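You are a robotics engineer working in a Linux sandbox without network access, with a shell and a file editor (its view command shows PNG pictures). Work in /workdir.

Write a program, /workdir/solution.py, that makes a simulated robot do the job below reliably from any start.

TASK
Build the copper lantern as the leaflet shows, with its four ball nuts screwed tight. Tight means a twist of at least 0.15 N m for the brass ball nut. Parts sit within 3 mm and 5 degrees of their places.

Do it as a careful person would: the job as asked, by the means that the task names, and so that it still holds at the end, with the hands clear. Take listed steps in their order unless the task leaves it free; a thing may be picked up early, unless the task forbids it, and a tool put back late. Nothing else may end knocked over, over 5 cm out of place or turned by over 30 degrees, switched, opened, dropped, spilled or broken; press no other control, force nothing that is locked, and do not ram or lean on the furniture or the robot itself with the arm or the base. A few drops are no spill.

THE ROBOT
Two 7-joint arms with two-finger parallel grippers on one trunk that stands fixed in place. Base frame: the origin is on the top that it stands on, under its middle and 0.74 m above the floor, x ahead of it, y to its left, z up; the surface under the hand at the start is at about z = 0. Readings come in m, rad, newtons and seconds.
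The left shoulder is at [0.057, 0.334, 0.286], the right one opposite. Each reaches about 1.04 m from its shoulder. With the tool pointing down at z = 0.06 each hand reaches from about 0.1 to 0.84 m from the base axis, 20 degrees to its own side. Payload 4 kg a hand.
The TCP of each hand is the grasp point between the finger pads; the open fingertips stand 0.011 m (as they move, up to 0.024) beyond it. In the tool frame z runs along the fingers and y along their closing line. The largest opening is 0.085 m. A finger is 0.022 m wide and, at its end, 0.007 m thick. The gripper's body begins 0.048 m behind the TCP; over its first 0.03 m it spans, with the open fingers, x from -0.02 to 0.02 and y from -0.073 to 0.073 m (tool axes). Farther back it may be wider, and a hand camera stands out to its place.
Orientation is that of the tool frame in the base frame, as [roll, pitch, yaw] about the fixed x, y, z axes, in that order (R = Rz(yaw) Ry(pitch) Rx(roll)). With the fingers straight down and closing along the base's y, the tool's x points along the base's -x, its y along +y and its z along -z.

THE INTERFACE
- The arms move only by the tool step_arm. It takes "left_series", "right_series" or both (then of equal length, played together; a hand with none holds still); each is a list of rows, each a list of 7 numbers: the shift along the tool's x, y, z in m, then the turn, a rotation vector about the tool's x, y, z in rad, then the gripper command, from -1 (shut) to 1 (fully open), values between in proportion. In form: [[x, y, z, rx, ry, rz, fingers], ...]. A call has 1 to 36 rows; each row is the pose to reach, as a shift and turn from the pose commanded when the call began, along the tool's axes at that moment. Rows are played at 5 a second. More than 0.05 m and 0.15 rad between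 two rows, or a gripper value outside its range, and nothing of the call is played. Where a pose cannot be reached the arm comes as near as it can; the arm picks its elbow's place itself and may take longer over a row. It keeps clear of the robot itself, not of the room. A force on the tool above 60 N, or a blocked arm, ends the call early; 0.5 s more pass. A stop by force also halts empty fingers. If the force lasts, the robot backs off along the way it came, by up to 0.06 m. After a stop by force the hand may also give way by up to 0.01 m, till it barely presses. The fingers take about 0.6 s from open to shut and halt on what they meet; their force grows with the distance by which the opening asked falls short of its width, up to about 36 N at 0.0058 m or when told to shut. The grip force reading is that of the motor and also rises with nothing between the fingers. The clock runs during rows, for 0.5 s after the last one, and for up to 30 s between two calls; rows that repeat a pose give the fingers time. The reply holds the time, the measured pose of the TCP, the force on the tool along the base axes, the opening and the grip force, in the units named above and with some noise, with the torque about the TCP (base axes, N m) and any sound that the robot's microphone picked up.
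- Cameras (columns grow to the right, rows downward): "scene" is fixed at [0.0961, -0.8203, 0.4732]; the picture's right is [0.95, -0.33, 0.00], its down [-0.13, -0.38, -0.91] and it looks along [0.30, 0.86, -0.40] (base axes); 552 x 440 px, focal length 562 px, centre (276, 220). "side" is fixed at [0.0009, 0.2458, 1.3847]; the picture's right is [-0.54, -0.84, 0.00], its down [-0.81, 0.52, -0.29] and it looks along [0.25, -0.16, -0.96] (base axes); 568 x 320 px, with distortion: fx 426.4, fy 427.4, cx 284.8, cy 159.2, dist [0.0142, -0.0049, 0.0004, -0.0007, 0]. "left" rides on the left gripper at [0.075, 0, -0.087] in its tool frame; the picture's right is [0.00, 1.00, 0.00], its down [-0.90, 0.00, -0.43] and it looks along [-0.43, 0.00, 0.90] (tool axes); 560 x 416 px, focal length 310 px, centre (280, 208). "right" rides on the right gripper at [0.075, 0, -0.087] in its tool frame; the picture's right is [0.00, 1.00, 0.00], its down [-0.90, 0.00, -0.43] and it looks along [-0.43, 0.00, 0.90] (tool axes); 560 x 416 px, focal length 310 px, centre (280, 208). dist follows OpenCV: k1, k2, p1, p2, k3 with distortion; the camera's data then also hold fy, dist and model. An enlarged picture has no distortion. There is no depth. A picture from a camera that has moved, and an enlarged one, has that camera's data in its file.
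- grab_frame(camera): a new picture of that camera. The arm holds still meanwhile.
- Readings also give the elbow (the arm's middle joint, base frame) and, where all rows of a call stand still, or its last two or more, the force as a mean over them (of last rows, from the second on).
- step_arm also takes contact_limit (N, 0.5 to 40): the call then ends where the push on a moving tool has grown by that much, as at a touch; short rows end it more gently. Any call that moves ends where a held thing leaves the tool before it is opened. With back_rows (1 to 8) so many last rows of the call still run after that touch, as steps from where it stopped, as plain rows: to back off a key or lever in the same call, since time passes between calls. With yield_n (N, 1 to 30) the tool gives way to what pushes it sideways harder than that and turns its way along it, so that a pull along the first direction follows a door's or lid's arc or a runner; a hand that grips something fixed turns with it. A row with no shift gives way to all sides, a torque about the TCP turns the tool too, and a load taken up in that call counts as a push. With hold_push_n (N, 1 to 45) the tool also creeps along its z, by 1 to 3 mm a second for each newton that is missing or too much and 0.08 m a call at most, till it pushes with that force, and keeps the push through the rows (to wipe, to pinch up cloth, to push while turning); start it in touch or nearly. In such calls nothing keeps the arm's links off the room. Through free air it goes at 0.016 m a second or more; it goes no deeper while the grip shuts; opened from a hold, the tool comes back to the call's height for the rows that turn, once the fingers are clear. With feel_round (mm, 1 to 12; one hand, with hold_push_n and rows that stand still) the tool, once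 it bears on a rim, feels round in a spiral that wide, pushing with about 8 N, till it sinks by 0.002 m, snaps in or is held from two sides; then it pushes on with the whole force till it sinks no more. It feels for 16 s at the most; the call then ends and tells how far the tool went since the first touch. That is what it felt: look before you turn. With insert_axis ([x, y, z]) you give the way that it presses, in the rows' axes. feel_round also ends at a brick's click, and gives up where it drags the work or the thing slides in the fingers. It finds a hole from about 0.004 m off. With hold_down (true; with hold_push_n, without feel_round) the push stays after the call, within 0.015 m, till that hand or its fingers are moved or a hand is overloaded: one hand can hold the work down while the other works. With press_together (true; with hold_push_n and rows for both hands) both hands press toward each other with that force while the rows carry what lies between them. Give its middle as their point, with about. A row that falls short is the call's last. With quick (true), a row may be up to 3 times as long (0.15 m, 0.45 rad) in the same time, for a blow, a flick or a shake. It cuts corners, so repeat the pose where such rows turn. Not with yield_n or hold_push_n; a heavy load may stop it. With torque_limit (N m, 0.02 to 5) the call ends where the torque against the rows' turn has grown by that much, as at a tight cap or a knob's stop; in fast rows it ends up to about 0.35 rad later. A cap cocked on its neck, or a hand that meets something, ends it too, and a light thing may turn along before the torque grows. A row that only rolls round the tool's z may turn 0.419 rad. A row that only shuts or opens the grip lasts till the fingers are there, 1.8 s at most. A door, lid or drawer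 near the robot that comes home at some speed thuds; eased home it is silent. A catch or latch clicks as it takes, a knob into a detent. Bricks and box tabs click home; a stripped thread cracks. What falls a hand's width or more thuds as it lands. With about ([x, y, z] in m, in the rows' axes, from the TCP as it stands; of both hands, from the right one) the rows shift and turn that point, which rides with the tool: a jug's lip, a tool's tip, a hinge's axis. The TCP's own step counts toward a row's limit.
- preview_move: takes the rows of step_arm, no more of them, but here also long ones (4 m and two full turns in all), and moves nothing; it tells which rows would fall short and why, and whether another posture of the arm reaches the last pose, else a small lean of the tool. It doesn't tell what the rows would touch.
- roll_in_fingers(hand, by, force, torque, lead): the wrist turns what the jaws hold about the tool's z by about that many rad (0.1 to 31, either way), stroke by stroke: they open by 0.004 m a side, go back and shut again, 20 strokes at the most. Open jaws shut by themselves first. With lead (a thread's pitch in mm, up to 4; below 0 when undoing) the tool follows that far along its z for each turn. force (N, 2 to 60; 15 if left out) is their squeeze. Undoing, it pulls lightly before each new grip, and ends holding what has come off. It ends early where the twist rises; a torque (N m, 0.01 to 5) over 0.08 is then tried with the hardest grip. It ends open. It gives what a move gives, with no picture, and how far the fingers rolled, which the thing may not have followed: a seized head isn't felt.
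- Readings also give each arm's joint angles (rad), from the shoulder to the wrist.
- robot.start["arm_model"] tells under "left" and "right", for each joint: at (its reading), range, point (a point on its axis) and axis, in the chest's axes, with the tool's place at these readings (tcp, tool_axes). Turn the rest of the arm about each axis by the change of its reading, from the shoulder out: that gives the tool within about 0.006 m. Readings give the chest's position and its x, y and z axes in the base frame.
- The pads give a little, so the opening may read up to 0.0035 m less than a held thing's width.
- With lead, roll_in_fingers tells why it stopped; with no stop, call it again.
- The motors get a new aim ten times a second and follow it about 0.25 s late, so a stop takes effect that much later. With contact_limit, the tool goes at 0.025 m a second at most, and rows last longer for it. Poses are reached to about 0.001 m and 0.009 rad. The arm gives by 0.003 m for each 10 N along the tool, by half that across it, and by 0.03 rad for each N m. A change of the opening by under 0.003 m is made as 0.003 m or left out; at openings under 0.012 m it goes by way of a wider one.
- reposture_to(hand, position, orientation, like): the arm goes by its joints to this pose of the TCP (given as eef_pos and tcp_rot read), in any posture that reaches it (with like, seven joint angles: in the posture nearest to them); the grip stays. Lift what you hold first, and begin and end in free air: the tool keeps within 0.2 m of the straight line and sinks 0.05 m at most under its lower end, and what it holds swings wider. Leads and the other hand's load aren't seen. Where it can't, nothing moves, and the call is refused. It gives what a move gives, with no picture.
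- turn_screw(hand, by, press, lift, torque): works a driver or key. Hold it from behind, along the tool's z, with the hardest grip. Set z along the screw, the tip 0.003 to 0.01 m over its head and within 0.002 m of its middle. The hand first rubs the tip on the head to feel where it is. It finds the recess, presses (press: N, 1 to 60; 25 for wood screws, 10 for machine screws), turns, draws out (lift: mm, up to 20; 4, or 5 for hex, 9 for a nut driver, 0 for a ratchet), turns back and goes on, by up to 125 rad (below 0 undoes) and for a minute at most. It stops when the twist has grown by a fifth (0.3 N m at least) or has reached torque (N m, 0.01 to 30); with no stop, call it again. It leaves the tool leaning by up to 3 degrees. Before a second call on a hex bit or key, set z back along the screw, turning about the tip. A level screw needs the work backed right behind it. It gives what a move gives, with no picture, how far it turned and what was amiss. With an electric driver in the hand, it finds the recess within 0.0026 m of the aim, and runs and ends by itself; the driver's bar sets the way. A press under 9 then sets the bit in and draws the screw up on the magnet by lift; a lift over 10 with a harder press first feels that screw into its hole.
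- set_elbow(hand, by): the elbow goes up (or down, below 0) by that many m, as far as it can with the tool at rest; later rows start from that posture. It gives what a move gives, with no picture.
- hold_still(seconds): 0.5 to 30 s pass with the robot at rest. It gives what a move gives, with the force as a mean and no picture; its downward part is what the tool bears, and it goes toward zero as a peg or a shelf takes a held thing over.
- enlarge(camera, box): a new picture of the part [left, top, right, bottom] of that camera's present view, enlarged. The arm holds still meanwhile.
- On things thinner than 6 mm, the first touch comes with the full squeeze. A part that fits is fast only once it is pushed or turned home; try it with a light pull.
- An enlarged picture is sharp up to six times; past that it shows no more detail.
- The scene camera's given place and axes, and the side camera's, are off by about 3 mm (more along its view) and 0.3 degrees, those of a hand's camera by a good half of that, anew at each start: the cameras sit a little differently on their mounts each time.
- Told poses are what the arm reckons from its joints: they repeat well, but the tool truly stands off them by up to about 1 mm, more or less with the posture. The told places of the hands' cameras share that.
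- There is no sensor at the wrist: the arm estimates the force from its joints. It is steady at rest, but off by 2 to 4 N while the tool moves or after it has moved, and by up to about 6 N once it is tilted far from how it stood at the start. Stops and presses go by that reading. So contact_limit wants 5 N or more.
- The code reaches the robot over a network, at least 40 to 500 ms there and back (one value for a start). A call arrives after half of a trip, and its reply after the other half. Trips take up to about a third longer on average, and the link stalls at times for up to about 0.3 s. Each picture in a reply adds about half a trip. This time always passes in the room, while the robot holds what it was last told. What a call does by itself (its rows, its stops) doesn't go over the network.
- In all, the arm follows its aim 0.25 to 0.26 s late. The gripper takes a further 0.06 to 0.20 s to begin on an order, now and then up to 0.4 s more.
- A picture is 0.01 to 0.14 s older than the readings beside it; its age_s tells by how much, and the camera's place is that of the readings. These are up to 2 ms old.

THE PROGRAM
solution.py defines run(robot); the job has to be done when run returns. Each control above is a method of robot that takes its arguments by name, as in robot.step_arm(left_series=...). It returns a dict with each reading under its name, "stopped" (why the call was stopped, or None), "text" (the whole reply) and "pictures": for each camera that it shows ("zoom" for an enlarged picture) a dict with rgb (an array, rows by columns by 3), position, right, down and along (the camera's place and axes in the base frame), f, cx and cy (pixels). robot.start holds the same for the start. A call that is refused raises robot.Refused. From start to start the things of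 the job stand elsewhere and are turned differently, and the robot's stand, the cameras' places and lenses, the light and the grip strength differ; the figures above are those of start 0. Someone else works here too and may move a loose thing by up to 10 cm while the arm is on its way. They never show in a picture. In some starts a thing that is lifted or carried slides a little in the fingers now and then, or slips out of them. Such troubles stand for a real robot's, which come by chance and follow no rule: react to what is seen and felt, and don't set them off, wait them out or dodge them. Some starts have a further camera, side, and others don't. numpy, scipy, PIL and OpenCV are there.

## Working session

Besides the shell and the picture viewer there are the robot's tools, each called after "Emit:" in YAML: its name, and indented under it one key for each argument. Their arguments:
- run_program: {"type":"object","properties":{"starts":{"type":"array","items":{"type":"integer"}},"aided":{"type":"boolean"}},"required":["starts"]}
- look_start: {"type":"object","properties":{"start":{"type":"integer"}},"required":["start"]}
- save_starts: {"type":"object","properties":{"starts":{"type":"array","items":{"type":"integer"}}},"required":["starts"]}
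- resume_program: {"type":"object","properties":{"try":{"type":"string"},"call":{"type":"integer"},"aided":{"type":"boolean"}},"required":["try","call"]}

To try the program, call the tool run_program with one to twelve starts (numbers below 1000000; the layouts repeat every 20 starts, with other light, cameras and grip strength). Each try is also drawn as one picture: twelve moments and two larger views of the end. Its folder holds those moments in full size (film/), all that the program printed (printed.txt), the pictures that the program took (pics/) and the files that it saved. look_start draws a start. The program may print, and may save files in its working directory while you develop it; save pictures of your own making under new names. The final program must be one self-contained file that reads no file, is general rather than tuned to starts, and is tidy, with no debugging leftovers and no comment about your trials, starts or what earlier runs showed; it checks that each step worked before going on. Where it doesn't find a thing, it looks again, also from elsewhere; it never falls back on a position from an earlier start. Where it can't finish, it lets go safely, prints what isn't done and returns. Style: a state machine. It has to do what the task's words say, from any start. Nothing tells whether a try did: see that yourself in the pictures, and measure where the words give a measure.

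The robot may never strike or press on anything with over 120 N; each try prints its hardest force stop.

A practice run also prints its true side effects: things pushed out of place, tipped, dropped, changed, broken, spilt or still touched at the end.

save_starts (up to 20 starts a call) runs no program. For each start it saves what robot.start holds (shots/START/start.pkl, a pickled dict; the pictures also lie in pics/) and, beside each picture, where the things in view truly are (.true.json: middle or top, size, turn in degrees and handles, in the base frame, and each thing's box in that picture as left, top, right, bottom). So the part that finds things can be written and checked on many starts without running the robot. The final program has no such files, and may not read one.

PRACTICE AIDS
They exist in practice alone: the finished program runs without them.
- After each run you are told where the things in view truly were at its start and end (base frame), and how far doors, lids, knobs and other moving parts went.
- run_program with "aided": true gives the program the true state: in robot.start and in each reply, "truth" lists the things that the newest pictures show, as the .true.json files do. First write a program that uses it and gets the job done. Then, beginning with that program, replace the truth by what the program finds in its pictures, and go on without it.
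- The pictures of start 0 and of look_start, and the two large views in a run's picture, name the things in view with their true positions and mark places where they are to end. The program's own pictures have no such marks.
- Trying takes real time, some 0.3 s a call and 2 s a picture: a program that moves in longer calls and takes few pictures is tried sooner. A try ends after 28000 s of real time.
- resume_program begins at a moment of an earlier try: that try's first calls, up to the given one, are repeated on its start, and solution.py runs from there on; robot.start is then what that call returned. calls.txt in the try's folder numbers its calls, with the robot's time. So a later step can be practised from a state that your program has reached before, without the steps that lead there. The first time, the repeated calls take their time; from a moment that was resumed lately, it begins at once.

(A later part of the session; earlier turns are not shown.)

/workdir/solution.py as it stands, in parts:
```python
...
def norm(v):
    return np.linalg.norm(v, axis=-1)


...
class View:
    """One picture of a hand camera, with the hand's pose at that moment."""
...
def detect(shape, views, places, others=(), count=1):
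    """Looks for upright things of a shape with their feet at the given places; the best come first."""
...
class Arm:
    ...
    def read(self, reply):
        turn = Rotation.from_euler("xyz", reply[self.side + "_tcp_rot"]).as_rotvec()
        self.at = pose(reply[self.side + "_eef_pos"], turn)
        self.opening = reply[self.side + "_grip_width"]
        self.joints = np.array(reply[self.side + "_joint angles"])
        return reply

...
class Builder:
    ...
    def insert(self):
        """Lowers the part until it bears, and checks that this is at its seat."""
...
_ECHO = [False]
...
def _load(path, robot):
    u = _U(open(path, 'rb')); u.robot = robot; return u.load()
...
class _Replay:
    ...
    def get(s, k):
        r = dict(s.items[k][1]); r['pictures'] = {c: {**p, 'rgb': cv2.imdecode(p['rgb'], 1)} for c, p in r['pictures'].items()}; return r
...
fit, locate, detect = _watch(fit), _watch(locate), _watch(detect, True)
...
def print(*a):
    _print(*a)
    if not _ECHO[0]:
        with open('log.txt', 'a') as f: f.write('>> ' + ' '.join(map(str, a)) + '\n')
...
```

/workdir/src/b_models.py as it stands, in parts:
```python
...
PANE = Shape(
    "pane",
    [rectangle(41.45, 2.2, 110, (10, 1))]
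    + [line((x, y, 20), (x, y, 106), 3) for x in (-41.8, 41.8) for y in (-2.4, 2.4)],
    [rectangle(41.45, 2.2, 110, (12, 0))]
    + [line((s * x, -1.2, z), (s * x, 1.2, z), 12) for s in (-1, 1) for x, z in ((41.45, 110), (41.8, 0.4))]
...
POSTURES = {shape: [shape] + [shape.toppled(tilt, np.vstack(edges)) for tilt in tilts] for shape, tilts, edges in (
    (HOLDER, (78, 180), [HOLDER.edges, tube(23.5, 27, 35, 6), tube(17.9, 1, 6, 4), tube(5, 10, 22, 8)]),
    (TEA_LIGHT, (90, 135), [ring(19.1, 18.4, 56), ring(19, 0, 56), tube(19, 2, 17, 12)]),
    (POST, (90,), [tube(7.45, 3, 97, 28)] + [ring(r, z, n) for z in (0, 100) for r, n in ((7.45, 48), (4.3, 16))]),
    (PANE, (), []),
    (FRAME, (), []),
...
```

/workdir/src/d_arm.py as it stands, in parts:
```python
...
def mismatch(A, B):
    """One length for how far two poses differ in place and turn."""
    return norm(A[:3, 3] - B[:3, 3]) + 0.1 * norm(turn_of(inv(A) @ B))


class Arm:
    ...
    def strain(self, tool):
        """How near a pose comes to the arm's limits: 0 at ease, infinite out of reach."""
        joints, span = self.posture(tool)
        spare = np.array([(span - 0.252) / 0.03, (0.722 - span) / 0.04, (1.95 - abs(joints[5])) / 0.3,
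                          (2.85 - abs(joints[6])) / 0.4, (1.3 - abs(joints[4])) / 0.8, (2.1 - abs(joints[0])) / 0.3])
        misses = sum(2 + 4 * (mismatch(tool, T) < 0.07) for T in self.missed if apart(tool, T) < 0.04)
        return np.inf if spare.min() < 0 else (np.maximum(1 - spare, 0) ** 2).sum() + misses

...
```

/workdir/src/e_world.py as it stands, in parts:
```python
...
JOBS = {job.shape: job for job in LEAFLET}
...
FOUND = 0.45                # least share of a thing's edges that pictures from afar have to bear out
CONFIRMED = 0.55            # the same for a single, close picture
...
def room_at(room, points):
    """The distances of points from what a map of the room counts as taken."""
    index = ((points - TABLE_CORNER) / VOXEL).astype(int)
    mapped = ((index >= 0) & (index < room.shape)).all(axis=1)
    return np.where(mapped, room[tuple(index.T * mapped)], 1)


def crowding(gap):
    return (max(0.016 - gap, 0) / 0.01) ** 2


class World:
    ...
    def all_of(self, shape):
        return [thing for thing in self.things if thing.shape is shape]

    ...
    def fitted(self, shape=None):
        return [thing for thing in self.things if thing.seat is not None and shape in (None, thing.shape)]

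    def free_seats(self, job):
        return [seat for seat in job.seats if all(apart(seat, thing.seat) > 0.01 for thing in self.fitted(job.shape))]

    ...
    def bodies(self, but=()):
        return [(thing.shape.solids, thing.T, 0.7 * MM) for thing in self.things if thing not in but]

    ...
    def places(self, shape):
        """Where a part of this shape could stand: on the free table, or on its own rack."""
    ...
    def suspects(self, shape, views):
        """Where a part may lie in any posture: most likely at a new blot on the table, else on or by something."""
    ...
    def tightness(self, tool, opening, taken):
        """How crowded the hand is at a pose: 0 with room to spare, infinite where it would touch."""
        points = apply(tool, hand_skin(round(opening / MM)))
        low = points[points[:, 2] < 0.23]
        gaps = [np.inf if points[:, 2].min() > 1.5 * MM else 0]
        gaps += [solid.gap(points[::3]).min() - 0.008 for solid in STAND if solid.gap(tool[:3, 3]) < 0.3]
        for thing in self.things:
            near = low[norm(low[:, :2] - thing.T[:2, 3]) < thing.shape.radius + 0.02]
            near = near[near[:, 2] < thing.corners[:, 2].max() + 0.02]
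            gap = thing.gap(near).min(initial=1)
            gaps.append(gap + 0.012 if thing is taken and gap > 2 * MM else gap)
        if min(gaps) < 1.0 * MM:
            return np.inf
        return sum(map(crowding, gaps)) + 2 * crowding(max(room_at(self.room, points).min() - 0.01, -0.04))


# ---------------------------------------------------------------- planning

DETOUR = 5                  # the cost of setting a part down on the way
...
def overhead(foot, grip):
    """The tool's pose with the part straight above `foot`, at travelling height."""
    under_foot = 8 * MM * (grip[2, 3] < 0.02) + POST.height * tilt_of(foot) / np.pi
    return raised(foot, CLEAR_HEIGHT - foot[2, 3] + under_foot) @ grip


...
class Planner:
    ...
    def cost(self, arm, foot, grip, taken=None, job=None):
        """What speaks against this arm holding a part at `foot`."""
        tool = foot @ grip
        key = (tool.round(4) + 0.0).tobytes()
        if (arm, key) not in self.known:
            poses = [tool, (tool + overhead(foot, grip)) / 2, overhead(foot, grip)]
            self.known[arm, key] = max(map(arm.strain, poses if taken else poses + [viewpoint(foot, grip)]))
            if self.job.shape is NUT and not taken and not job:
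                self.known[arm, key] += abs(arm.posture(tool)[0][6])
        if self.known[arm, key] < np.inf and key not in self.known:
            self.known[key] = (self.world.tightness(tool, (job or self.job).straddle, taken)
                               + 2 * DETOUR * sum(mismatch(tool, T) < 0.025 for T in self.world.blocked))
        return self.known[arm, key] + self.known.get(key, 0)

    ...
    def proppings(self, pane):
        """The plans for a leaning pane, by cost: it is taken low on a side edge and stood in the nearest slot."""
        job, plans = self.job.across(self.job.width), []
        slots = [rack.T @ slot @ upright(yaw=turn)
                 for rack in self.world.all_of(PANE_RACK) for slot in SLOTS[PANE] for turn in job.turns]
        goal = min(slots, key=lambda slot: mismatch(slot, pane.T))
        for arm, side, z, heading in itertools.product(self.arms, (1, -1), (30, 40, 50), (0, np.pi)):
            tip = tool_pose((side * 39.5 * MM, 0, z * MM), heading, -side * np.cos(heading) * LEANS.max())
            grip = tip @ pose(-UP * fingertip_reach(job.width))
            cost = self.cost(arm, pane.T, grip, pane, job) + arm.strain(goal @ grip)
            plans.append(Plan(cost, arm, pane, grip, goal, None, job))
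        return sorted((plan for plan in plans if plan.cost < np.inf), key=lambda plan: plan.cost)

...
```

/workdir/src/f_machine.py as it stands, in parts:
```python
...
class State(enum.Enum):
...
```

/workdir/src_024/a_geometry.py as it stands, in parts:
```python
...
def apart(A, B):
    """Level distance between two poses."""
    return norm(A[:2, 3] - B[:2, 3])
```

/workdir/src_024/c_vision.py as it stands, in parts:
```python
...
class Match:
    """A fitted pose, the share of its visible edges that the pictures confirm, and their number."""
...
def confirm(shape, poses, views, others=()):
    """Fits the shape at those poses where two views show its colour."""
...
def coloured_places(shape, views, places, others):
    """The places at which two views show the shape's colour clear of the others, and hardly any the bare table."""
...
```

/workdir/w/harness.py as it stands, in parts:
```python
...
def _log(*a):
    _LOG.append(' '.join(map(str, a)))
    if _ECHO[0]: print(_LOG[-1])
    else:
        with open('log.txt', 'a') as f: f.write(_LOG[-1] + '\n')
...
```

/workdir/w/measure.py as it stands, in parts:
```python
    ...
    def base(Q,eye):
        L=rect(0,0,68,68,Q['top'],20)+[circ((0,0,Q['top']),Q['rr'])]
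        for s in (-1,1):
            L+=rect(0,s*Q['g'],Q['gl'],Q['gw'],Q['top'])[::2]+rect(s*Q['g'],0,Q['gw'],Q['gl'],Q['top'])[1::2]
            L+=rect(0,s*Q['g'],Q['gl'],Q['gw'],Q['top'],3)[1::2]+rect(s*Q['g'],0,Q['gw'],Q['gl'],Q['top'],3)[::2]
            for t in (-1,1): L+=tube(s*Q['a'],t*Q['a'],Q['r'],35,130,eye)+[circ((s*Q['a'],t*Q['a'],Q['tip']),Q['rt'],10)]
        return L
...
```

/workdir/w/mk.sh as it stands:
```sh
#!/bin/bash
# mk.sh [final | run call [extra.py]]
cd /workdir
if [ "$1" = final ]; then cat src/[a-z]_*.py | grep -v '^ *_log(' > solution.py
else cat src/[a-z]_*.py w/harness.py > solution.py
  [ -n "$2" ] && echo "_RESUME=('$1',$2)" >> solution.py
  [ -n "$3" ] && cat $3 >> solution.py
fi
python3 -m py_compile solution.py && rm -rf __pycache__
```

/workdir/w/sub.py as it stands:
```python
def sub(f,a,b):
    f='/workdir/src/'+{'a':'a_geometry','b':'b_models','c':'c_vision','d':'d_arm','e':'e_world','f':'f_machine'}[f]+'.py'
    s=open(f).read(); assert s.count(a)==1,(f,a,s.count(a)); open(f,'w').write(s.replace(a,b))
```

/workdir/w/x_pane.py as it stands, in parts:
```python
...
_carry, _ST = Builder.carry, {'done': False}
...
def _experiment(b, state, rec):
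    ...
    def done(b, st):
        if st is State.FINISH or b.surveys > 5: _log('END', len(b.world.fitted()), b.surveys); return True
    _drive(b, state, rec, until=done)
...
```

View /workdir/w/a.png

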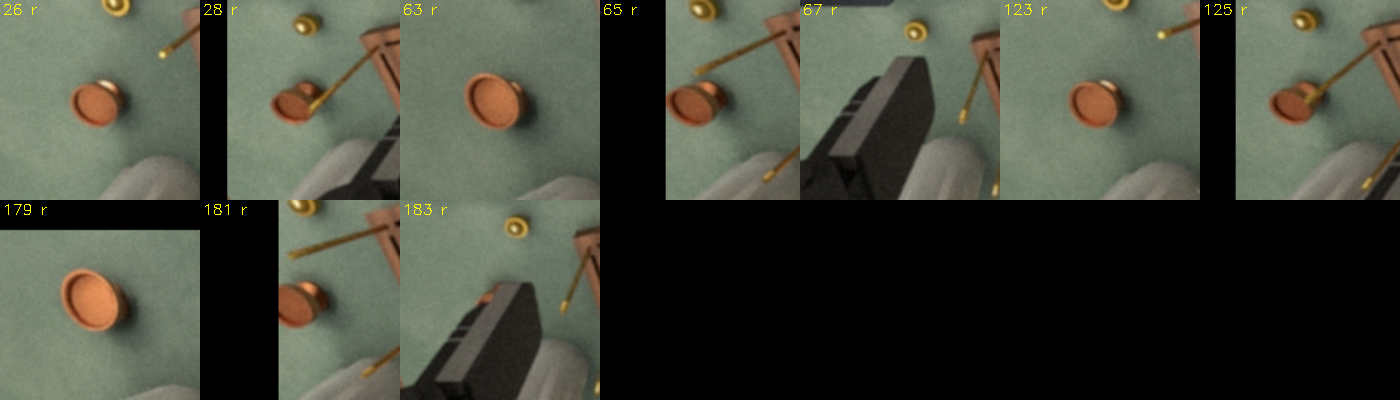

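```bash
cd /workdir; sed -n 280,316p src/e_world.py; grep -n "POSTURES" -B1 -A8 src/b_models.py | head -60; cat > /tmp/h2.py <<'E'
import sys, glob
sys.path.insert(0,'/workdir')
import solution as S, numpy as np, cv2
S._ECHO[0]=False
folder='/workdir/runs/028_start134'
rob=S._Replay(folder,104); S._ROBOT[0]=rob
b,st=S._load(glob.glob(folder+'/ck/0104_CHOOSE.pkl')[0],rob)
w=b.world
def views(lo,hi):
    vs=[]
    for k in sorted(rob.items):
        n,r=rob.items[k]
        if 'left_tcp_rot' in r:
            for a in b.arms: a.read(r)
        if n!='enlarge' or not lo<=k<=hi: continue
        r=rob.get(k); p=r['pictures']['zoom']
        a=min(b.arms,key=lambda a:np.linalg.norm(a.at[:3,3]-np.array(p['position'])))
        vs.append(S.View(p,a.lens,a.at,0.085))
    return vs
w.mistaken=[]
for lo,hi in ((0,28),(48,67),(105,125)):
    vs=views(lo,hi); print(len(vs))
    print('upright',[(np.round(m.T[:3,3]*1e3),round(m.share,2),m.count) for m in S.detect(S.HOLDER,vs,w.places(S.HOLDER),w.bodies(),1)])
    print('suspects',[np.round(T[:3,3]*1e3) for T in w.suspects(S.HOLDER,vs)])
E
cd /tmp && python3 /tmp/h2.py | sed 's/np.float64//g'
```

```text
            spots = apply(rest, [(0, y * MM, 12 * MM) for y in (-28, -22, 22, 28)])
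            return sum(view.sample(view.colour("table"), view.project(spots)).sum()
                       for view in views if view.shows(view.project(spots)).all())

        self.things.append(Thing(FRAME_REST, min((upright(*T[:2, 3], 0, yaw_of(T) + a) for a in QUARTERS[:2]),
                                                 key=bare)))

    def suspects(self, shape, views):
        """Where a part may lie in any posture: most likely at a new blot on the table, else on or by something."""
        table = np.c_[TABLE_CELLS, np.zeros(len(TABLE_CELLS))]
        blots = ndimage.label(self.room[..., :1] < 0)[0]
        old = np.isin(blots, np.r_[0, blots[self.first_room < 0]])
        lone = room_at(VOXEL * ndimage.distance_transform_edt(old), table) < (0 if old.all() else 0.02)
        room = room_at(self.room, table)
        beside, upon = (room < 0.015) & (room_at(self.first_room, table) > room + 0.015), []
        for thing in (thing for thing in self.things if thing.shape.radius > 0.06):
            beside |= thing.covers(TABLE_CELLS, 0.03) & ~thing.covers(TABLE_CELLS, 0)
            top = apply(thing.T, thing.shape.solids[0].corners)[:, 2].max()
            upon.append(table[thing.covers(TABLE_CELLS, 0.01)] + UP * top)
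        others = self.bodies()
        matches = confirm(shape, [self.base.T @ seat for seat in self.free_seats(JOBS[shape])], views, others)
        matches = [Match(match.T, match.share + 0.3, 0) for match in matches if match.share > CONFIRMED]
        for places, credit in [(table[lone], 0.3), (table[beside & ~lone], 0)] + [(top, 0) for top in upon]:
            for posture in POSTURES[shape]:
                for match in detect(posture, views, coloured_places(posture, views, places, others), others):
                    mistakes = sum(t.shape is shape and apart(t.T, match.T) < 0.012 for t in self.mistaken)
                    matches.append(Match(match.T, match.share * min(match.count / 100, 1) + credit - 0.2 * mistakes, 0))
        return [match.T for match in distinct(matches, 4)]

    def runs_through_pane(self, thing):
        """The bars of a pane can pass for a post."""
        return thing.shape is POST and any(pane.gap(apply(thing.T, POST.spots)).min() < 5 * MM
                                           for pane in self.all_of(PANE))

    def map_room(self, views):
        """Whatever no camera saw through, down to the table or to a known thing, counts as taken.

194-# How each part may come to rest after a fall, with the edges that show then.
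195:POSTURES = {shape: [shape] + [shape.toppled(tilt, np.vstack(edges)) for tilt in tilts] for shape, tilts, edges in (
196-    (HOLDER, (78, 180), [HOLDER.edges, tube(23.5, 27, 35, 6), tube(17.9, 1, 6, 4), tube(5, 10, 22, 8)]),
197-    (TEA_LIGHT, (90, 135), [ring(19.1, 18.4, 56), ring(19, 0, 56), tube(19, 2, 17, 12)]),
198-    (POST, (90,), [tube(7.45, 3, 97, 28)] + [ring(r, z, n) for z in (0, 100) for r, n in ((7.45, 48), (4.3, 16))]),
199-    (PANE, (), []),
200-    (FRAME, (), []),
201-    (NUT, (90, 135, 150, 180), [NUT.edges, ring(6.1, 0.6, 24), ring(3.2, 0, 24), tube(6.2, 0.5, 3.8, 4),
202-                                tube(12.9, 5, 14, 8)]),
203-    (ROOF, (115,), [ROOF.edges, rectangle(39.15, 39.15, 4, (14, 14))]))}
9
upright [(array([  15., -207.,   -0.]), np.float32(0.52), 303), (array([497., -89.,   0.]), np.float32(0.3), 453), (array([ 489., -294.,    0.]), np.float32(0.23), 476), (array([ 353., -669.,    0.]), np.float32(0.19), 481)]
suspects [array([ 198., -290.,   20.]), array([186.,  10.,  10.]), array([194., 164.,   9.]), array([322.,  64.,  22.])]
9
upright [(array([  14., -208.,    0.]), np.float32(0.5), 321), (array([502., -92.,   0.]), np.float32(0.32), 471), (array([ 490., -289.,    0.]), np.float32(0.27), 402), (array([ 254., -645.,    0.]), np.float32(0.25), 357)]
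suspects [array([ 198., -288.,   20.]), array([304.,  70.,  22.]), array([ 612., -448.,    0.]), array([188.,  47.,   9.])]
9
upright [(array([  14., -208.,   -0.]), np.float32(0.5), 325), (array([500., -88.,   0.]), np.float32(0.32), 450), (array([ 489., -292.,    0.]), np.float32(0.2), 474), (array([ 353., -717.,    0.]), np.float32(0.2), 487)]
suspects [array([194., 161.,  10.]), array([193., 134.,  10.]), array([255., 142.,  10.]), array([  14., -213.,   -0.])]
```

```bash
cd /workdir; cat > /tmp/e.py <<'E'
import sys; sys.path.insert(0,'w')
from sub import sub
sub('e', """        matches = confirm(shape, [self.base.T @ seat for seat in self.free_seats(JOBS[shape])], views, others)
        matches = [Match(match.T, match.share + 0.3, 0) for match in matches if match.share > CONFIRMED]
        for places, credit in [(table[lone], 0.3), (table[beside & ~lone], 0)] + [(top, 0) for top in upon]:
            for posture in POSTURES[shape]:
                for match in detect(posture, views, coloured_places(posture, views, places, others), others):
                    mistakes = sum(t.shape is shape and apart(t.T, match.T) < 0.012 for t in self.mistaken)
                    matches.append(Match(match.T, match.share * min(match.count / 100, 1) + credit - 0.2 * mistakes, 0))
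        return""", """        seated = confirm(shape, [self.base.T @ seat for seat in self.free_seats(JOBS[shape])], views, others)
        found = [(m, 0.3) for m in seated if m.share > CONFIRMED]
        found += [(m, 0.3) for m in detect(shape, views, self.places(shape), others)[:1] if m.share > FOUND]
        for places, credit in [(table[lone], 0.3), (table[beside & ~lone], 0)] + [(top, 0) for top in upon]:
            found += [(m, credit) for posture in POSTURES[shape]
                      for m in detect(posture, views, coloured_places(posture, views, places, others), others)]
        matches = []
        for match, credit in found:
            mistakes = sum(t.shape is shape and apart(t.T, match.T) < 0.012 for t in self.mistaken)
            matches.append(Match(match.T, match.share * min(match.count / 100, 1) + credit - 0.2 * mistakes, 0))
        return""")
sub('e', """        return sum(map(crowding, gaps)) + 2 * crowding(max(room_at(self.room, points).min() - 0.01, -0.04))
""", """        return sum(map(crowding, gaps)) + 2 * crowding(max(room_at(self.room, points).min() - 0.01, -0.04))

    def bumps_at(self, tool):
        return sum(mismatch(tool, T) < 0.025 for T in self.blocked)
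""")
sub('e', """                               + 2 * DETOUR * sum(mismatch(tool, T) < 0.025 for T in self.world.blocked))
""", """                               + 2 * DETOUR * self.world.bumps_at(tool))
""")
sub('e', """        \"\"\"The plans for a leaning pane, by cost: it is taken low on a side edge and stood in the nearest slot.\"\"\"
""", """        \"\"\"The plans for a leaning pane, by cost: it is taken low on a side edge and stood in the nearest slot.

        There are so few ways to do this that even those beyond an arm's usual postures are offered.
        \"\"\"
""")
sub('e', "(1, -1), (30, 40, 50), (0, np.pi))", "(1, -1), (24, 30, 45), (0, np.pi))")
sub('e', """            cost = self.cost(arm, pane.T, grip, pane, job) + arm.strain(goal @ grip)
""", """            tool = pane.T @ grip
            cost = sum(min(arm.strain(T), DETOUR) for T in (tool, overhead(pane.T, grip), goal @ grip))
            cost += self.world.tightness(tool, job.straddle, pane) + 2 * DETOUR * self.world.bumps_at(tool)
""")
s=open('w/x_pane.py').read()
s=s.replace("if st is State.FINISH or b.surveys > 5:","if st is State.FINISH or b.surveys > 5 or st is State.APPROACH and (_ST['done'] or holder):")
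s=s.replace("_log('END', len(b.world.fitted()), b.surveys)","_log('END', len(b.world.fitted()), b.surveys, len(b.world.all_of(PANE)), st.name)")
open('w/x_pane.py','w').write(s)
E
python3 /tmp/e.py; w/mk.sh "" "" w/x_pane.py; cd /tmp && python3 /tmp/h2.py | sed 's/np.float64//g' | grep susp
```

```text
suspects [array([  15., -207.,   -0.]), array([ 198., -290.,   20.]), array([186.,  10.,  10.]), array([194., 164.,   9.])]
suspects [array([  14., -208.,    0.]), array([ 198., -288.,   20.]), array([304.,  70.,  22.]), array([ 612., -448.,    0.])]
suspects [array([  14., -208.,   -0.]), array([194., 161.,  10.]), array([193., 134.,  10.]), array([255., 142.,  10.])]
```

Emit:
run_program:
  starts: [134,144,151,147,152,153,155,159]
  aided: true

```text
start 134: the program ran to its end; ended at 190 s after 55 calls; force stops 0; side effects: none; picture: runs/029_start134/film.png
truly, at the start (base frame, m): lantern base middle [0.195, -0.168, 0.073], turned -78.0 degrees; copper candle holder middle [0.014, -0.209, 0.018], turned -90.0 degrees; white tea light middle [0.099, -0.456, 0.01], turned 131.0 degrees; copper post middle [0.256, 0.167, 0.06], turned -93.0 degrees; amber pane middle [0.232, -0.296, 0.061], turned 2.0 degrees; copper post middle [0.253, 0.115, 0.06], turned -93.0 degrees; amber pane middle [0.233, -0.344, 0.061], turned 2.0 degrees; copper post middle [0.251, 0.064, 0.06], turned -93.0 degrees; amber pane middle [0.235, -0.392, 0.061], turned 2.0 degrees; copper post middle [0.248, 0.012, 0.06], turned -93.0 degrees; amber pane middle [0.237, -0.44, 0.061], turned 2.0 degrees; walnut top frame middle [0.363, 0.055, 0.017], turned -91.0 degrees; copper pyramid roof middle [0.351, -0.252, 0.037], turned 176.0 degrees; brass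 ball nut middle [0.123, 0.16, 0.012], turned 22.0 degrees; brass ball nut middle [0.353, -0.103, 0.012], turned -168.0 degrees; brass ball nut middle [0.203, 0.019, 0.022], turned 35.0 degrees
truly, at the end (base frame, m): lantern base middle [0.195, -0.168, 0.073], turned -78.0 degrees; copper candle holder middle [0.014, -0.209, 0.018], turned -90.0 degrees; white tea light middle [0.099, -0.456, 0.01], turned 131.0 degrees; copper post middle [0.256, 0.167, 0.06], turned -93.0 degrees; amber pane middle [0.232, -0.296, 0.061], turned 2.0 degrees; copper post middle [0.253, 0.115, 0.06], turned -93.0 degrees; amber pane middle [0.233, -0.344, 0.061], turned 2.0 degrees; copper post middle [0.251, 0.064, 0.06], turned -93.0 degrees; amber pane middle [0.235, -0.392, 0.061], turned 2.0 degrees; copper post middle [0.248, 0.012, 0.06], turned -93.0 degrees; amber pane middle [0.237, -0.44, 0.061], turned 2.0 degrees; walnut top frame middle [0.363, 0.055, 0.017], turned -91.0 degrees; copper pyramid roof middle [0.351, -0.252, 0.037], turned 176.0 degrees; brass ball nut middle [0.123, 0.16, 0.012], turned 22.0 degrees; brass ball nut middle [0.353, -0.103, 0.012], turned -168.0 degrees; brass ball nut middle [0.203, 0.019, 0.022], turned 35.0 degrees

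start 144: the program ran to its end; ended at 578 s after 238 calls; force stops 0; side effects: none; picture: runs/029_start144/film.png
truly, at the start (base frame, m): lantern base middle [0.345, 0.063, 0.073], turned -95.0 degrees; copper candle holder middle [0.142, -0.056, 0.018], turned -83.0 degrees; white tea light middle [0.473, 0.078, 0.01], turned -158.0 degrees; copper post middle [0.312, 0.397, 0.06], turned -100.0 degrees; amber pane middle [0.379, -0.082, 0.061], turned 0.0 degrees; copper post middle [0.303, 0.345, 0.06], turned -100.0 degrees; amber pane middle [0.379, -0.13, 0.061], turned 0.0 degrees; copper post middle [0.294, 0.294, 0.06], turned -100.0 degrees; amber pane middle [0.379, -0.178, 0.061], turned 0.0 degrees; copper post middle [0.285, 0.243, 0.06], turned -100.0 degrees; amber pane middle [0.379, -0.226, 0.061], turned 0.0 degrees; walnut top frame middle [0.459, 0.243, 0.017], turned -104.0 degrees; copper pyramid roof middle [0.437, -0.351, 0.037], turned -4.0 degrees; brass ball nut middle [0.195, 0.085, 0.012], turned -13.0 degrees; brass ball nut middle [0.436, 0.379, 0.012], turned -58.0 degrees; brass ball nut middle [0.248, -0.113, 0.012], turned 167.0 degrees
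truly, at the end (base frame, m): lantern base middle [0.345, 0.064, 0.073], turned -94.0 degrees; copper candle holder middle [0.142, -0.056, 0.018], turned -83.0 degrees; white tea light middle [0.473, 0.078, 0.01], turned -158.0 degrees; copper post middle [0.312, 0.397, 0.06], turned -100.0 degrees; amber pane middle [0.379, -0.04, 0.051], turned 0.0 degrees; copper post middle [0.303, 0.345, 0.06], turned -100.0 degrees; amber pane middle [0.379, -0.13, 0.061], turned 0.0 degrees; copper post middle [0.294, 0.294, 0.06], turned -100.0 degrees; amber pane middle [0.379, -0.173, 0.061], turned 0.0 degrees; copper post middle [0.285, 0.243, 0.06], turned -100.0 degrees; amber pane middle [0.379, -0.197, 0.069], turned 0.0 degrees; walnut top frame middle [0.459, 0.243, 0.017], turned -104.0 degrees; copper pyramid roof middle [0.437, -0.351, 0.037], turned -4.0 degrees; brass ball nut middle [0.195, 0.085, 0.012], turned -13.0 degrees; brass ball nut middle [0.436, 0.379, 0.012], turned -58.0 degrees; brass ball nut middle [0.248, -0.113, 0.012], turned 167.0 degrees
LIFT: left arm: stopped in row 9 (left hand): the held thing left the tool; the commanded pose is now the measured one
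CHOOSE: neither arm can move the pane
CHOOSE: neither arm can move the pane
CARRY: FORCED drop (4.5, 0.12, 15)
CHOOSE: neither arm can move the pane

start 151: the program ran to its end; ended at 473 s after 183 calls; force stops 0; side effects: none; picture: runs/029_start151/film.png
truly, at the start (base frame, m): lantern base middle [0.197, 0.046, 0.073], turned 128.0 degrees; copper candle holder middle [0.274, -0.139, 0.018], turned -112.0 degrees; white tea light middle [0.318, -0.247, 0.01], turned 103.0 degrees; copper post middle [0.351, 0.398, 0.06], turned -94.0 degrees; amber pane middle [0.469, -0.01, 0.061], turned -3.0 degrees; copper post middle [0.347, 0.346, 0.06], turned -94.0 degrees; amber pane middle [0.467, -0.058, 0.061], turned -3.0 degrees; copper post middle [0.343, 0.294, 0.06], turned -94.0 degrees; amber pane middle [0.464, -0.106, 0.061], turned -3.0 degrees; copper post middle [0.339, 0.242, 0.06], turned -94.0 degrees; amber pane middle [0.462, -0.153, 0.061], turned -3.0 degrees; walnut top frame middle [0.471, 0.267, 0.017], turned -93.0 degrees; copper pyramid roof middle [0.448, -0.347, 0.037], turned -102.0 degrees; brass ball nut middle [0.589, 0.338, 0.012], turned 17.0 degrees; brass ball nut middle [0.19, 0.461, 0.012], turned -153.0 degrees; brass ball nut middle [0.38, 0.125, 0.012], turned -5.0 degrees
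truly, at the end (base frame, m): lantern base middle [0.197, 0.046, 0.073], turned 128.0 degrees; copper candle holder middle [0.274, -0.139, 0.018], turned -112.0 degrees; white tea light middle [0.318, -0.247, 0.01], turned 103.0 degrees; copper post middle [0.351, 0.398, 0.06], turned -94.0 degrees; amber pane middle [0.469, -0.01, 0.061], turned -3.0 degrees; copper post middle [0.347, 0.346, 0.06], turned -94.0 degrees; amber pane middle [0.467, -0.058, 0.061], turned -3.0 degrees; copper post middle [0.343, 0.294, 0.06], turned -94.0 degrees; amber pane middle [0.464, -0.106, 0.061], turned -3.0 degrees; copper post middle [0.339, 0.242, 0.06], turned -94.0 degrees; amber pane middle [0.462, -0.154, 0.061], turned -3.0 degrees; walnut top frame middle [0.471, 0.267, 0.017], turned -93.0 degrees; copper pyramid roof middle [0.448, -0.347, 0.037], turned -102.0 degrees; brass ball nut middle [0.589, 0.338, 0.012], turned 17.0 degrees; brass ball nut middle [0.19, 0.461, 0.012], turned -153.0 degrees; brass ball nut middle [0.38, 0.125, 0.012], turned -5.0 degrees
CARRY: FORCED drop (5, 0.14, 15)

start 147: the program ran to its end; ended at 486 s after 179 calls; force stops 0; side effects: none; picture: runs/029_start147/film.png
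truly, at the start (base frame, m): lantern base middle [0.234, 0.025, 0.073], turned 153.0 degrees; copper candle holder middle [0.456, -0.021, 0.018], turned -113.0 degrees; white tea light middle [0.218, -0.126, 0.01], turned -138.0 degrees; copper post middle [0.316, 0.316, 0.06], turned -93.0 degrees; amber pane middle [0.351, -0.129, 0.061], turned -11.0 degrees; copper post middle [0.313, 0.264, 0.06], turned -93.0 degrees; amber pane middle [0.342, -0.176, 0.061], turned -11.0 degrees; copper post middle [0.31, 0.212, 0.06], turned -93.0 degrees; amber pane middle [0.333, -0.223, 0.061], turned -11.0 degrees; copper post middle [0.307, 0.16, 0.06], turned -93.0 degrees; amber pane middle [0.324, -0.27, 0.061], turned -11.0 degrees; walnut top frame middle [0.435, 0.178, 0.017], turned -79.0 degrees; copper pyramid roof middle [0.525, -0.342, 0.037], turned 64.0 degrees; brass ball nut middle [0.427, 0.304, 0.012], turned -79.0 degrees; brass ball nut middle [0.076, 0.069, 0.012], turned -118.0 degrees; brass ball nut middle [0.241, 0.169, 0.022], turned 63.0 degrees
truly, at the end (base frame, m): lantern base middle [0.233, 0.026, 0.073], turned 153.0 degrees; copper candle holder middle [0.456, -0.021, 0.018], turned -113.0 degrees; white tea light middle [0.218, -0.126, 0.01], turned -138.0 degrees; copper post middle [0.316, 0.316, 0.06], turned -93.0 degrees; amber pane middle [0.352, -0.129, 0.061], turned -11.0 degrees; copper post middle [0.313, 0.264, 0.06], turned -93.0 degrees; amber pane middle [0.342, -0.176, 0.061], turned -11.0 degrees; copper post middle [0.31, 0.212, 0.06], turned -93.0 degrees; amber pane middle [0.333, -0.223, 0.061], turned -11.0 degrees; copper post middle [0.307, 0.16, 0.06], turned -93.0 degrees; amber pane middle [0.324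, -0.27, 0.061], turned -11.0 degrees; walnut top frame middle [0.435, 0.178, 0.017], turned -79.0 degrees; copper pyramid roof middle [0.525, -0.342, 0.037], turned 64.0 degrees; brass ball nut middle [0.427, 0.304, 0.012], turned -79.0 degrees; brass ball nut middle [0.076, 0.069, 0.012], turned -118.0 degrees; brass ball nut middle [0.241, 0.169, 0.022], turned 63.0 degrees
CARRY: FORCED drop (9, 0.1, 15)

start 152: the program ran to its end; ended at 546 s after 181 calls; force stops 0; side effects: none; picture: runs/029_start152/film.png
truly, at the start (base frame, m): lantern base middle [0.382, -0.125, 0.073], turned -39.0 degrees; copper candle holder middle [0.276, -0.534, 0.018], turned -95.0 degrees; white tea light middle [0.154, -0.225, 0.01], turned 69.0 degrees; copper post middle [0.352, 0.173, 0.06], turned -90.0 degrees; amber pane middle [0.333, -0.272, 0.061], turned 4.0 degrees; copper post middle [0.352, 0.121, 0.06], turned -90.0 degrees; amber pane middle [0.336, -0.319, 0.061], turned 4.0 degrees; copper post middle [0.352, 0.069, 0.06], turned -90.0 degrees; amber pane middle [0.339, -0.367, 0.061], turned 4.0 degrees; copper post middle [0.352, 0.017, 0.06], turned -90.0 degrees; amber pane middle [0.342, -0.415, 0.061], turned 4.0 degrees; walnut top frame middle [0.469, 0.062, 0.017], turned -82.0 degrees; copper pyramid roof middle [0.482, -0.336, 0.037], turned -82.0 degrees; brass ball nut middle [0.19, 0.066, 0.012], turned -121.0 degrees; brass ball nut middle [0.232, -0.227, 0.012], turned 158.0 degrees; brass ball nut middle [0.172, -0.125, 0.012], turned 150.0 degrees
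truly, at the end (base frame, m): lantern base middle [0.382, -0.125, 0.073], turned -39.0 degrees; copper candle holder middle [0.276, -0.534, 0.018], turned -95.0 degrees; white tea light middle [0.154, -0.225, 0.01], turned 69.0 degrees; copper post middle [0.352, 0.173, 0.06], turned -90.0 degrees; amber pane middle [0.333, -0.272, 0.061], turned 3.0 degrees; copper post middle [0.352, 0.121, 0.06], turned -90.0 degrees; amber pane middle [0.336, -0.32, 0.061], turned 4.0 degrees; copper post middle [0.352, 0.069, 0.06], turned -90.0 degrees; amber pane middle [0.339, -0.367, 0.061], turned 4.0 degrees; copper post middle [0.352, 0.017, 0.06], turned -90.0 degrees; amber pane middle [0.342, -0.415, 0.061], turned 4.0 degrees; walnut top frame middle [0.469, 0.062, 0.017], turned -82.0 degrees; copper pyramid roof middle [0.482, -0.336, 0.037], turned -82.0 degrees; brass ball nut middle [0.19, 0.066, 0.012], turned -121.0 degrees; brass ball nut middle [0.232, -0.227, 0.012], turned 158.0 degrees; brass ball nut middle [0.172, -0.125, 0.012], turned 150.0 degrees
CARRY: FORCED drop (4.5, 0.12, 15)

start 153: the program ran to its end; ended at 330 s after 135 calls; force stops 0; side effects: none; picture: runs/029_start153/film.png
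truly, at the start (base frame, m): lantern base middle [0.354, 0.053, 0.073], turned -178.0 degrees; copper candle holder middle [0.124, -0.182, 0.018], turned 101.0 degrees; white tea light middle [0.294, -0.391, 0.01], turned 128.0 degrees; copper post middle [0.305, 0.326, 0.06], turned -93.0 degrees; amber pane middle [0.383, -0.09, 0.061], turned -21.0 degrees; copper post middle [0.302, 0.274, 0.06], turned -93.0 degrees; amber pane middle [0.366, -0.135, 0.061], turned -21.0 degrees; copper post middle [0.299, 0.222, 0.06], turned -93.0 degrees; amber pane middle [0.349, -0.18, 0.061], turned -21.0 degrees; copper post middle [0.296, 0.17, 0.06], turned -93.0 degrees; amber pane middle [0.332, -0.225, 0.061], turned -21.0 degrees; walnut top frame middle [0.447, 0.214, 0.017], turned -88.0 degrees; copper pyramid roof middle [0.559, -0.322, 0.037], turned 29.0 degrees; brass ball nut middle [0.426, 0.42, 0.012], turned -138.0 degrees; brass ball nut middle [0.122, 0.266, 0.012], turned 129.0 degrees; brass ball nut middle [0.089, -0.043, 0.012], turned -70.0 degrees
truly, at the end (base frame, m): lantern base middle [0.354, 0.053, 0.073], turned -178.0 degrees; copper candle holder middle [0.124, -0.182, 0.018], turned 101.0 degrees; white tea light middle [0.294, -0.391, 0.01], turned 128.0 degrees; copper post middle [0.305, 0.326, 0.06], turned -93.0 degrees; amber pane middle [0.382, -0.091, 0.061], turned -20.0 degrees; copper post middle [0.302, 0.274, 0.06], turned -93.0 degrees; amber pane middle [0.366, -0.136, 0.061], turned -20.0 degrees; copper post middle [0.299, 0.222, 0.06], turned -93.0 degrees; amber pane middle [0.351, -0.176, 0.061], turned -20.0 degrees; copper post middle [0.296, 0.17, 0.06], turned -93.0 degrees; amber pane middle [0.332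, -0.226, 0.061], turned -20.0 degrees; walnut top frame middle [0.447, 0.214, 0.017], turned -88.0 degrees; copper pyramid roof middle [0.559, -0.322, 0.037], turned 29.0 degrees; brass ball nut middle [0.426, 0.42, 0.012], turned -138.0 degrees; brass ball nut middle [0.122, 0.266, 0.012], turned 129.0 degrees; brass ball nut middle [0.089, -0.043, 0.012], turned -70.0 degrees
CARRY: FORCED drop (6, 0.12, 15)
SURVEY: left arm: the arm fell short
SURVEY: left arm: the arm fell short
SURVEY: left arm: the arm fell short
SURVEY: left arm: the arm fell short
SURVEY: left arm: the arm fell short
SURVEY: left arm: the arm fell short
SURVEY: left arm: the arm fell short
SURVEY: left arm: the arm fell short
SURVEY: left arm: the arm fell short
SURVEY: left arm: the arm fell short
SURVEY: left arm: the arm fell short
SURVEY: left arm: the arm fell short
SURVEY: left arm: the arm fell short
SURVEY: left arm: the arm fell short
SURVEY: left arm: the arm fell short
SURVEY: left arm: the arm fell short
SURVEY: left arm: the arm fell short
SURVEY: left arm: the arm fell short
SURVEY: left arm: the arm fell short

start 155: the program ran to its end; ended at 453 s after 182 calls; force stops 0; side effects: none; picture: runs/029_start155/film.png
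truly, at the start (base frame, m): lantern base middle [0.243, -0.079, 0.073], turned -87.0 degrees; copper candle holder middle [0.503, -0.256, 0.018], turned 54.0 degrees; white tea light middle [0.593, -0.332, 0.01], turned 161.0 degrees; copper post middle [0.352, 0.273, 0.06], turned -90.0 degrees; amber pane middle [0.296, -0.242, 0.061], turned 11.0 degrees; copper post middle [0.352, 0.221, 0.06], turned -90.0 degrees; amber pane middle [0.305, -0.289, 0.061], turned 11.0 degrees; copper post middle [0.352, 0.169, 0.06], turned -90.0 degrees; amber pane middle [0.314, -0.336, 0.061], turned 11.0 degrees; copper post middle [0.352, 0.117, 0.06], turned -90.0 degrees; amber pane middle [0.323, -0.383, 0.061], turned 11.0 degrees; walnut top frame middle [0.494, 0.137, 0.017], turned -96.0 degrees; copper pyramid roof middle [0.492, -0.141, 0.037], turned 171.0 degrees; brass ball nut middle [0.13, 0.105, 0.012], turned -70.0 degrees; brass ball nut middle [0.186, 0.26, 0.012], turned -40.0 degrees; brass ball nut middle [0.417, 0.299, 0.012], turned 45.0 degrees
truly, at the end (base frame, m): lantern base middle [0.243, -0.079, 0.073], turned -87.0 degrees; copper candle holder middle [0.503, -0.256, 0.018], turned 54.0 degrees; white tea light middle [0.593, -0.332, 0.01], turned 161.0 degrees; copper post middle [0.352, 0.273, 0.06], turned -90.0 degrees; amber pane middle [0.296, -0.242, 0.061], turned 11.0 degrees; copper post middle [0.352, 0.221, 0.06], turned -90.0 degrees; amber pane middle [0.305, -0.289, 0.061], turned 11.0 degrees; copper post middle [0.352, 0.169, 0.06], turned -90.0 degrees; amber pane middle [0.314, -0.336, 0.061], turned 11.0 degrees; copper post middle [0.352, 0.117, 0.06], turned -90.0 degrees; amber pane middle [0.324, -0.382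, 0.061], turned 11.0 degrees; walnut top frame middle [0.494, 0.137, 0.017], turned -96.0 degrees; copper pyramid roof middle [0.492, -0.141, 0.037], turned 171.0 degrees; brass ball nut middle [0.13, 0.105, 0.012], turned -70.0 degrees; brass ball nut middle [0.186, 0.26, 0.012], turned -40.0 degrees; brass ball nut middle [0.417, 0.299, 0.012], turned 45.0 degrees
CARRY: FORCED drop (9, 0.1, 15)

start 159: the program ran to its end; ended at 543 s after 190 calls; force stops 0; side effects: none; picture: runs/029_start159/film.png
truly, at the start (base frame, m): lantern base middle [0.325, 0.094, 0.073], turned -90.0 degrees; copper candle holder middle [0.461, -0.187, 0.018], turned 80.0 degrees; white tea light middle [0.217, -0.276, 0.01], turned 179.0 degrees; copper post middle [0.356, 0.365, 0.06], turned -92.0 degrees; amber pane middle [0.275, -0.056, 0.061], turned -27.0 degrees; copper post middle [0.353, 0.313, 0.06], turned -92.0 degrees; amber pane middle [0.253, -0.098, 0.061], turned -27.0 degrees; copper post middle [0.351, 0.261, 0.06], turned -92.0 degrees; amber pane middle [0.231, -0.141, 0.061], turned -27.0 degrees; copper post middle [0.349, 0.209, 0.06], turned -92.0 degrees; amber pane middle [0.209, -0.183, 0.061], turned -27.0 degrees; walnut top frame middle [0.466, 0.247, 0.017], turned -89.0 degrees; copper pyramid roof middle [0.512, -0.308, 0.037], turned 102.0 degrees; brass ball nut middle [0.15, 0.225, 0.012], turned 72.0 degrees; brass ball nut middle [0.43, 0.438, 0.012], turned -13.0 degrees; brass ball nut middle [0.433, 0.039, 0.012], turned -165.0 degrees
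truly, at the end (base frame, m): lantern base middle [0.325, 0.094, 0.073], turned -90.0 degrees; copper candle holder middle [0.461, -0.187, 0.018], turned 80.0 degrees; white tea light middle [0.217, -0.276, 0.01], turned 179.0 degrees; copper post middle [0.356, 0.365, 0.06], turned -92.0 degrees; amber pane middle [0.275, -0.056, 0.061], turned -27.0 degrees; copper post middle [0.353, 0.313, 0.06], turned -92.0 degrees; amber pane middle [0.253, -0.098, 0.061], turned -27.0 degrees; copper post middle [0.351, 0.261, 0.06], turned -92.0 degrees; amber pane middle [0.231, -0.141, 0.061], turned -27.0 degrees; copper post middle [0.349, 0.209, 0.06], turned -92.0 degrees; amber pane middle [0.209, -0.183, 0.061], turned -28.0 degrees; walnut top frame middle [0.466, 0.247, 0.017], turned -89.0 degrees; copper pyramid roof middle [0.512, -0.308, 0.037], turned 102.0 degrees; brass ball nut middle [0.15, 0.225, 0.012], turned 72.0 degrees; brass ball nut middle [0.43, 0.438, 0.012], turned -13.0 degrees; brass ball nut middle [0.433, 0.039, 0.012], turned -165.0 degrees
CARRY: FORCED drop (5, 0.14, 15)
```

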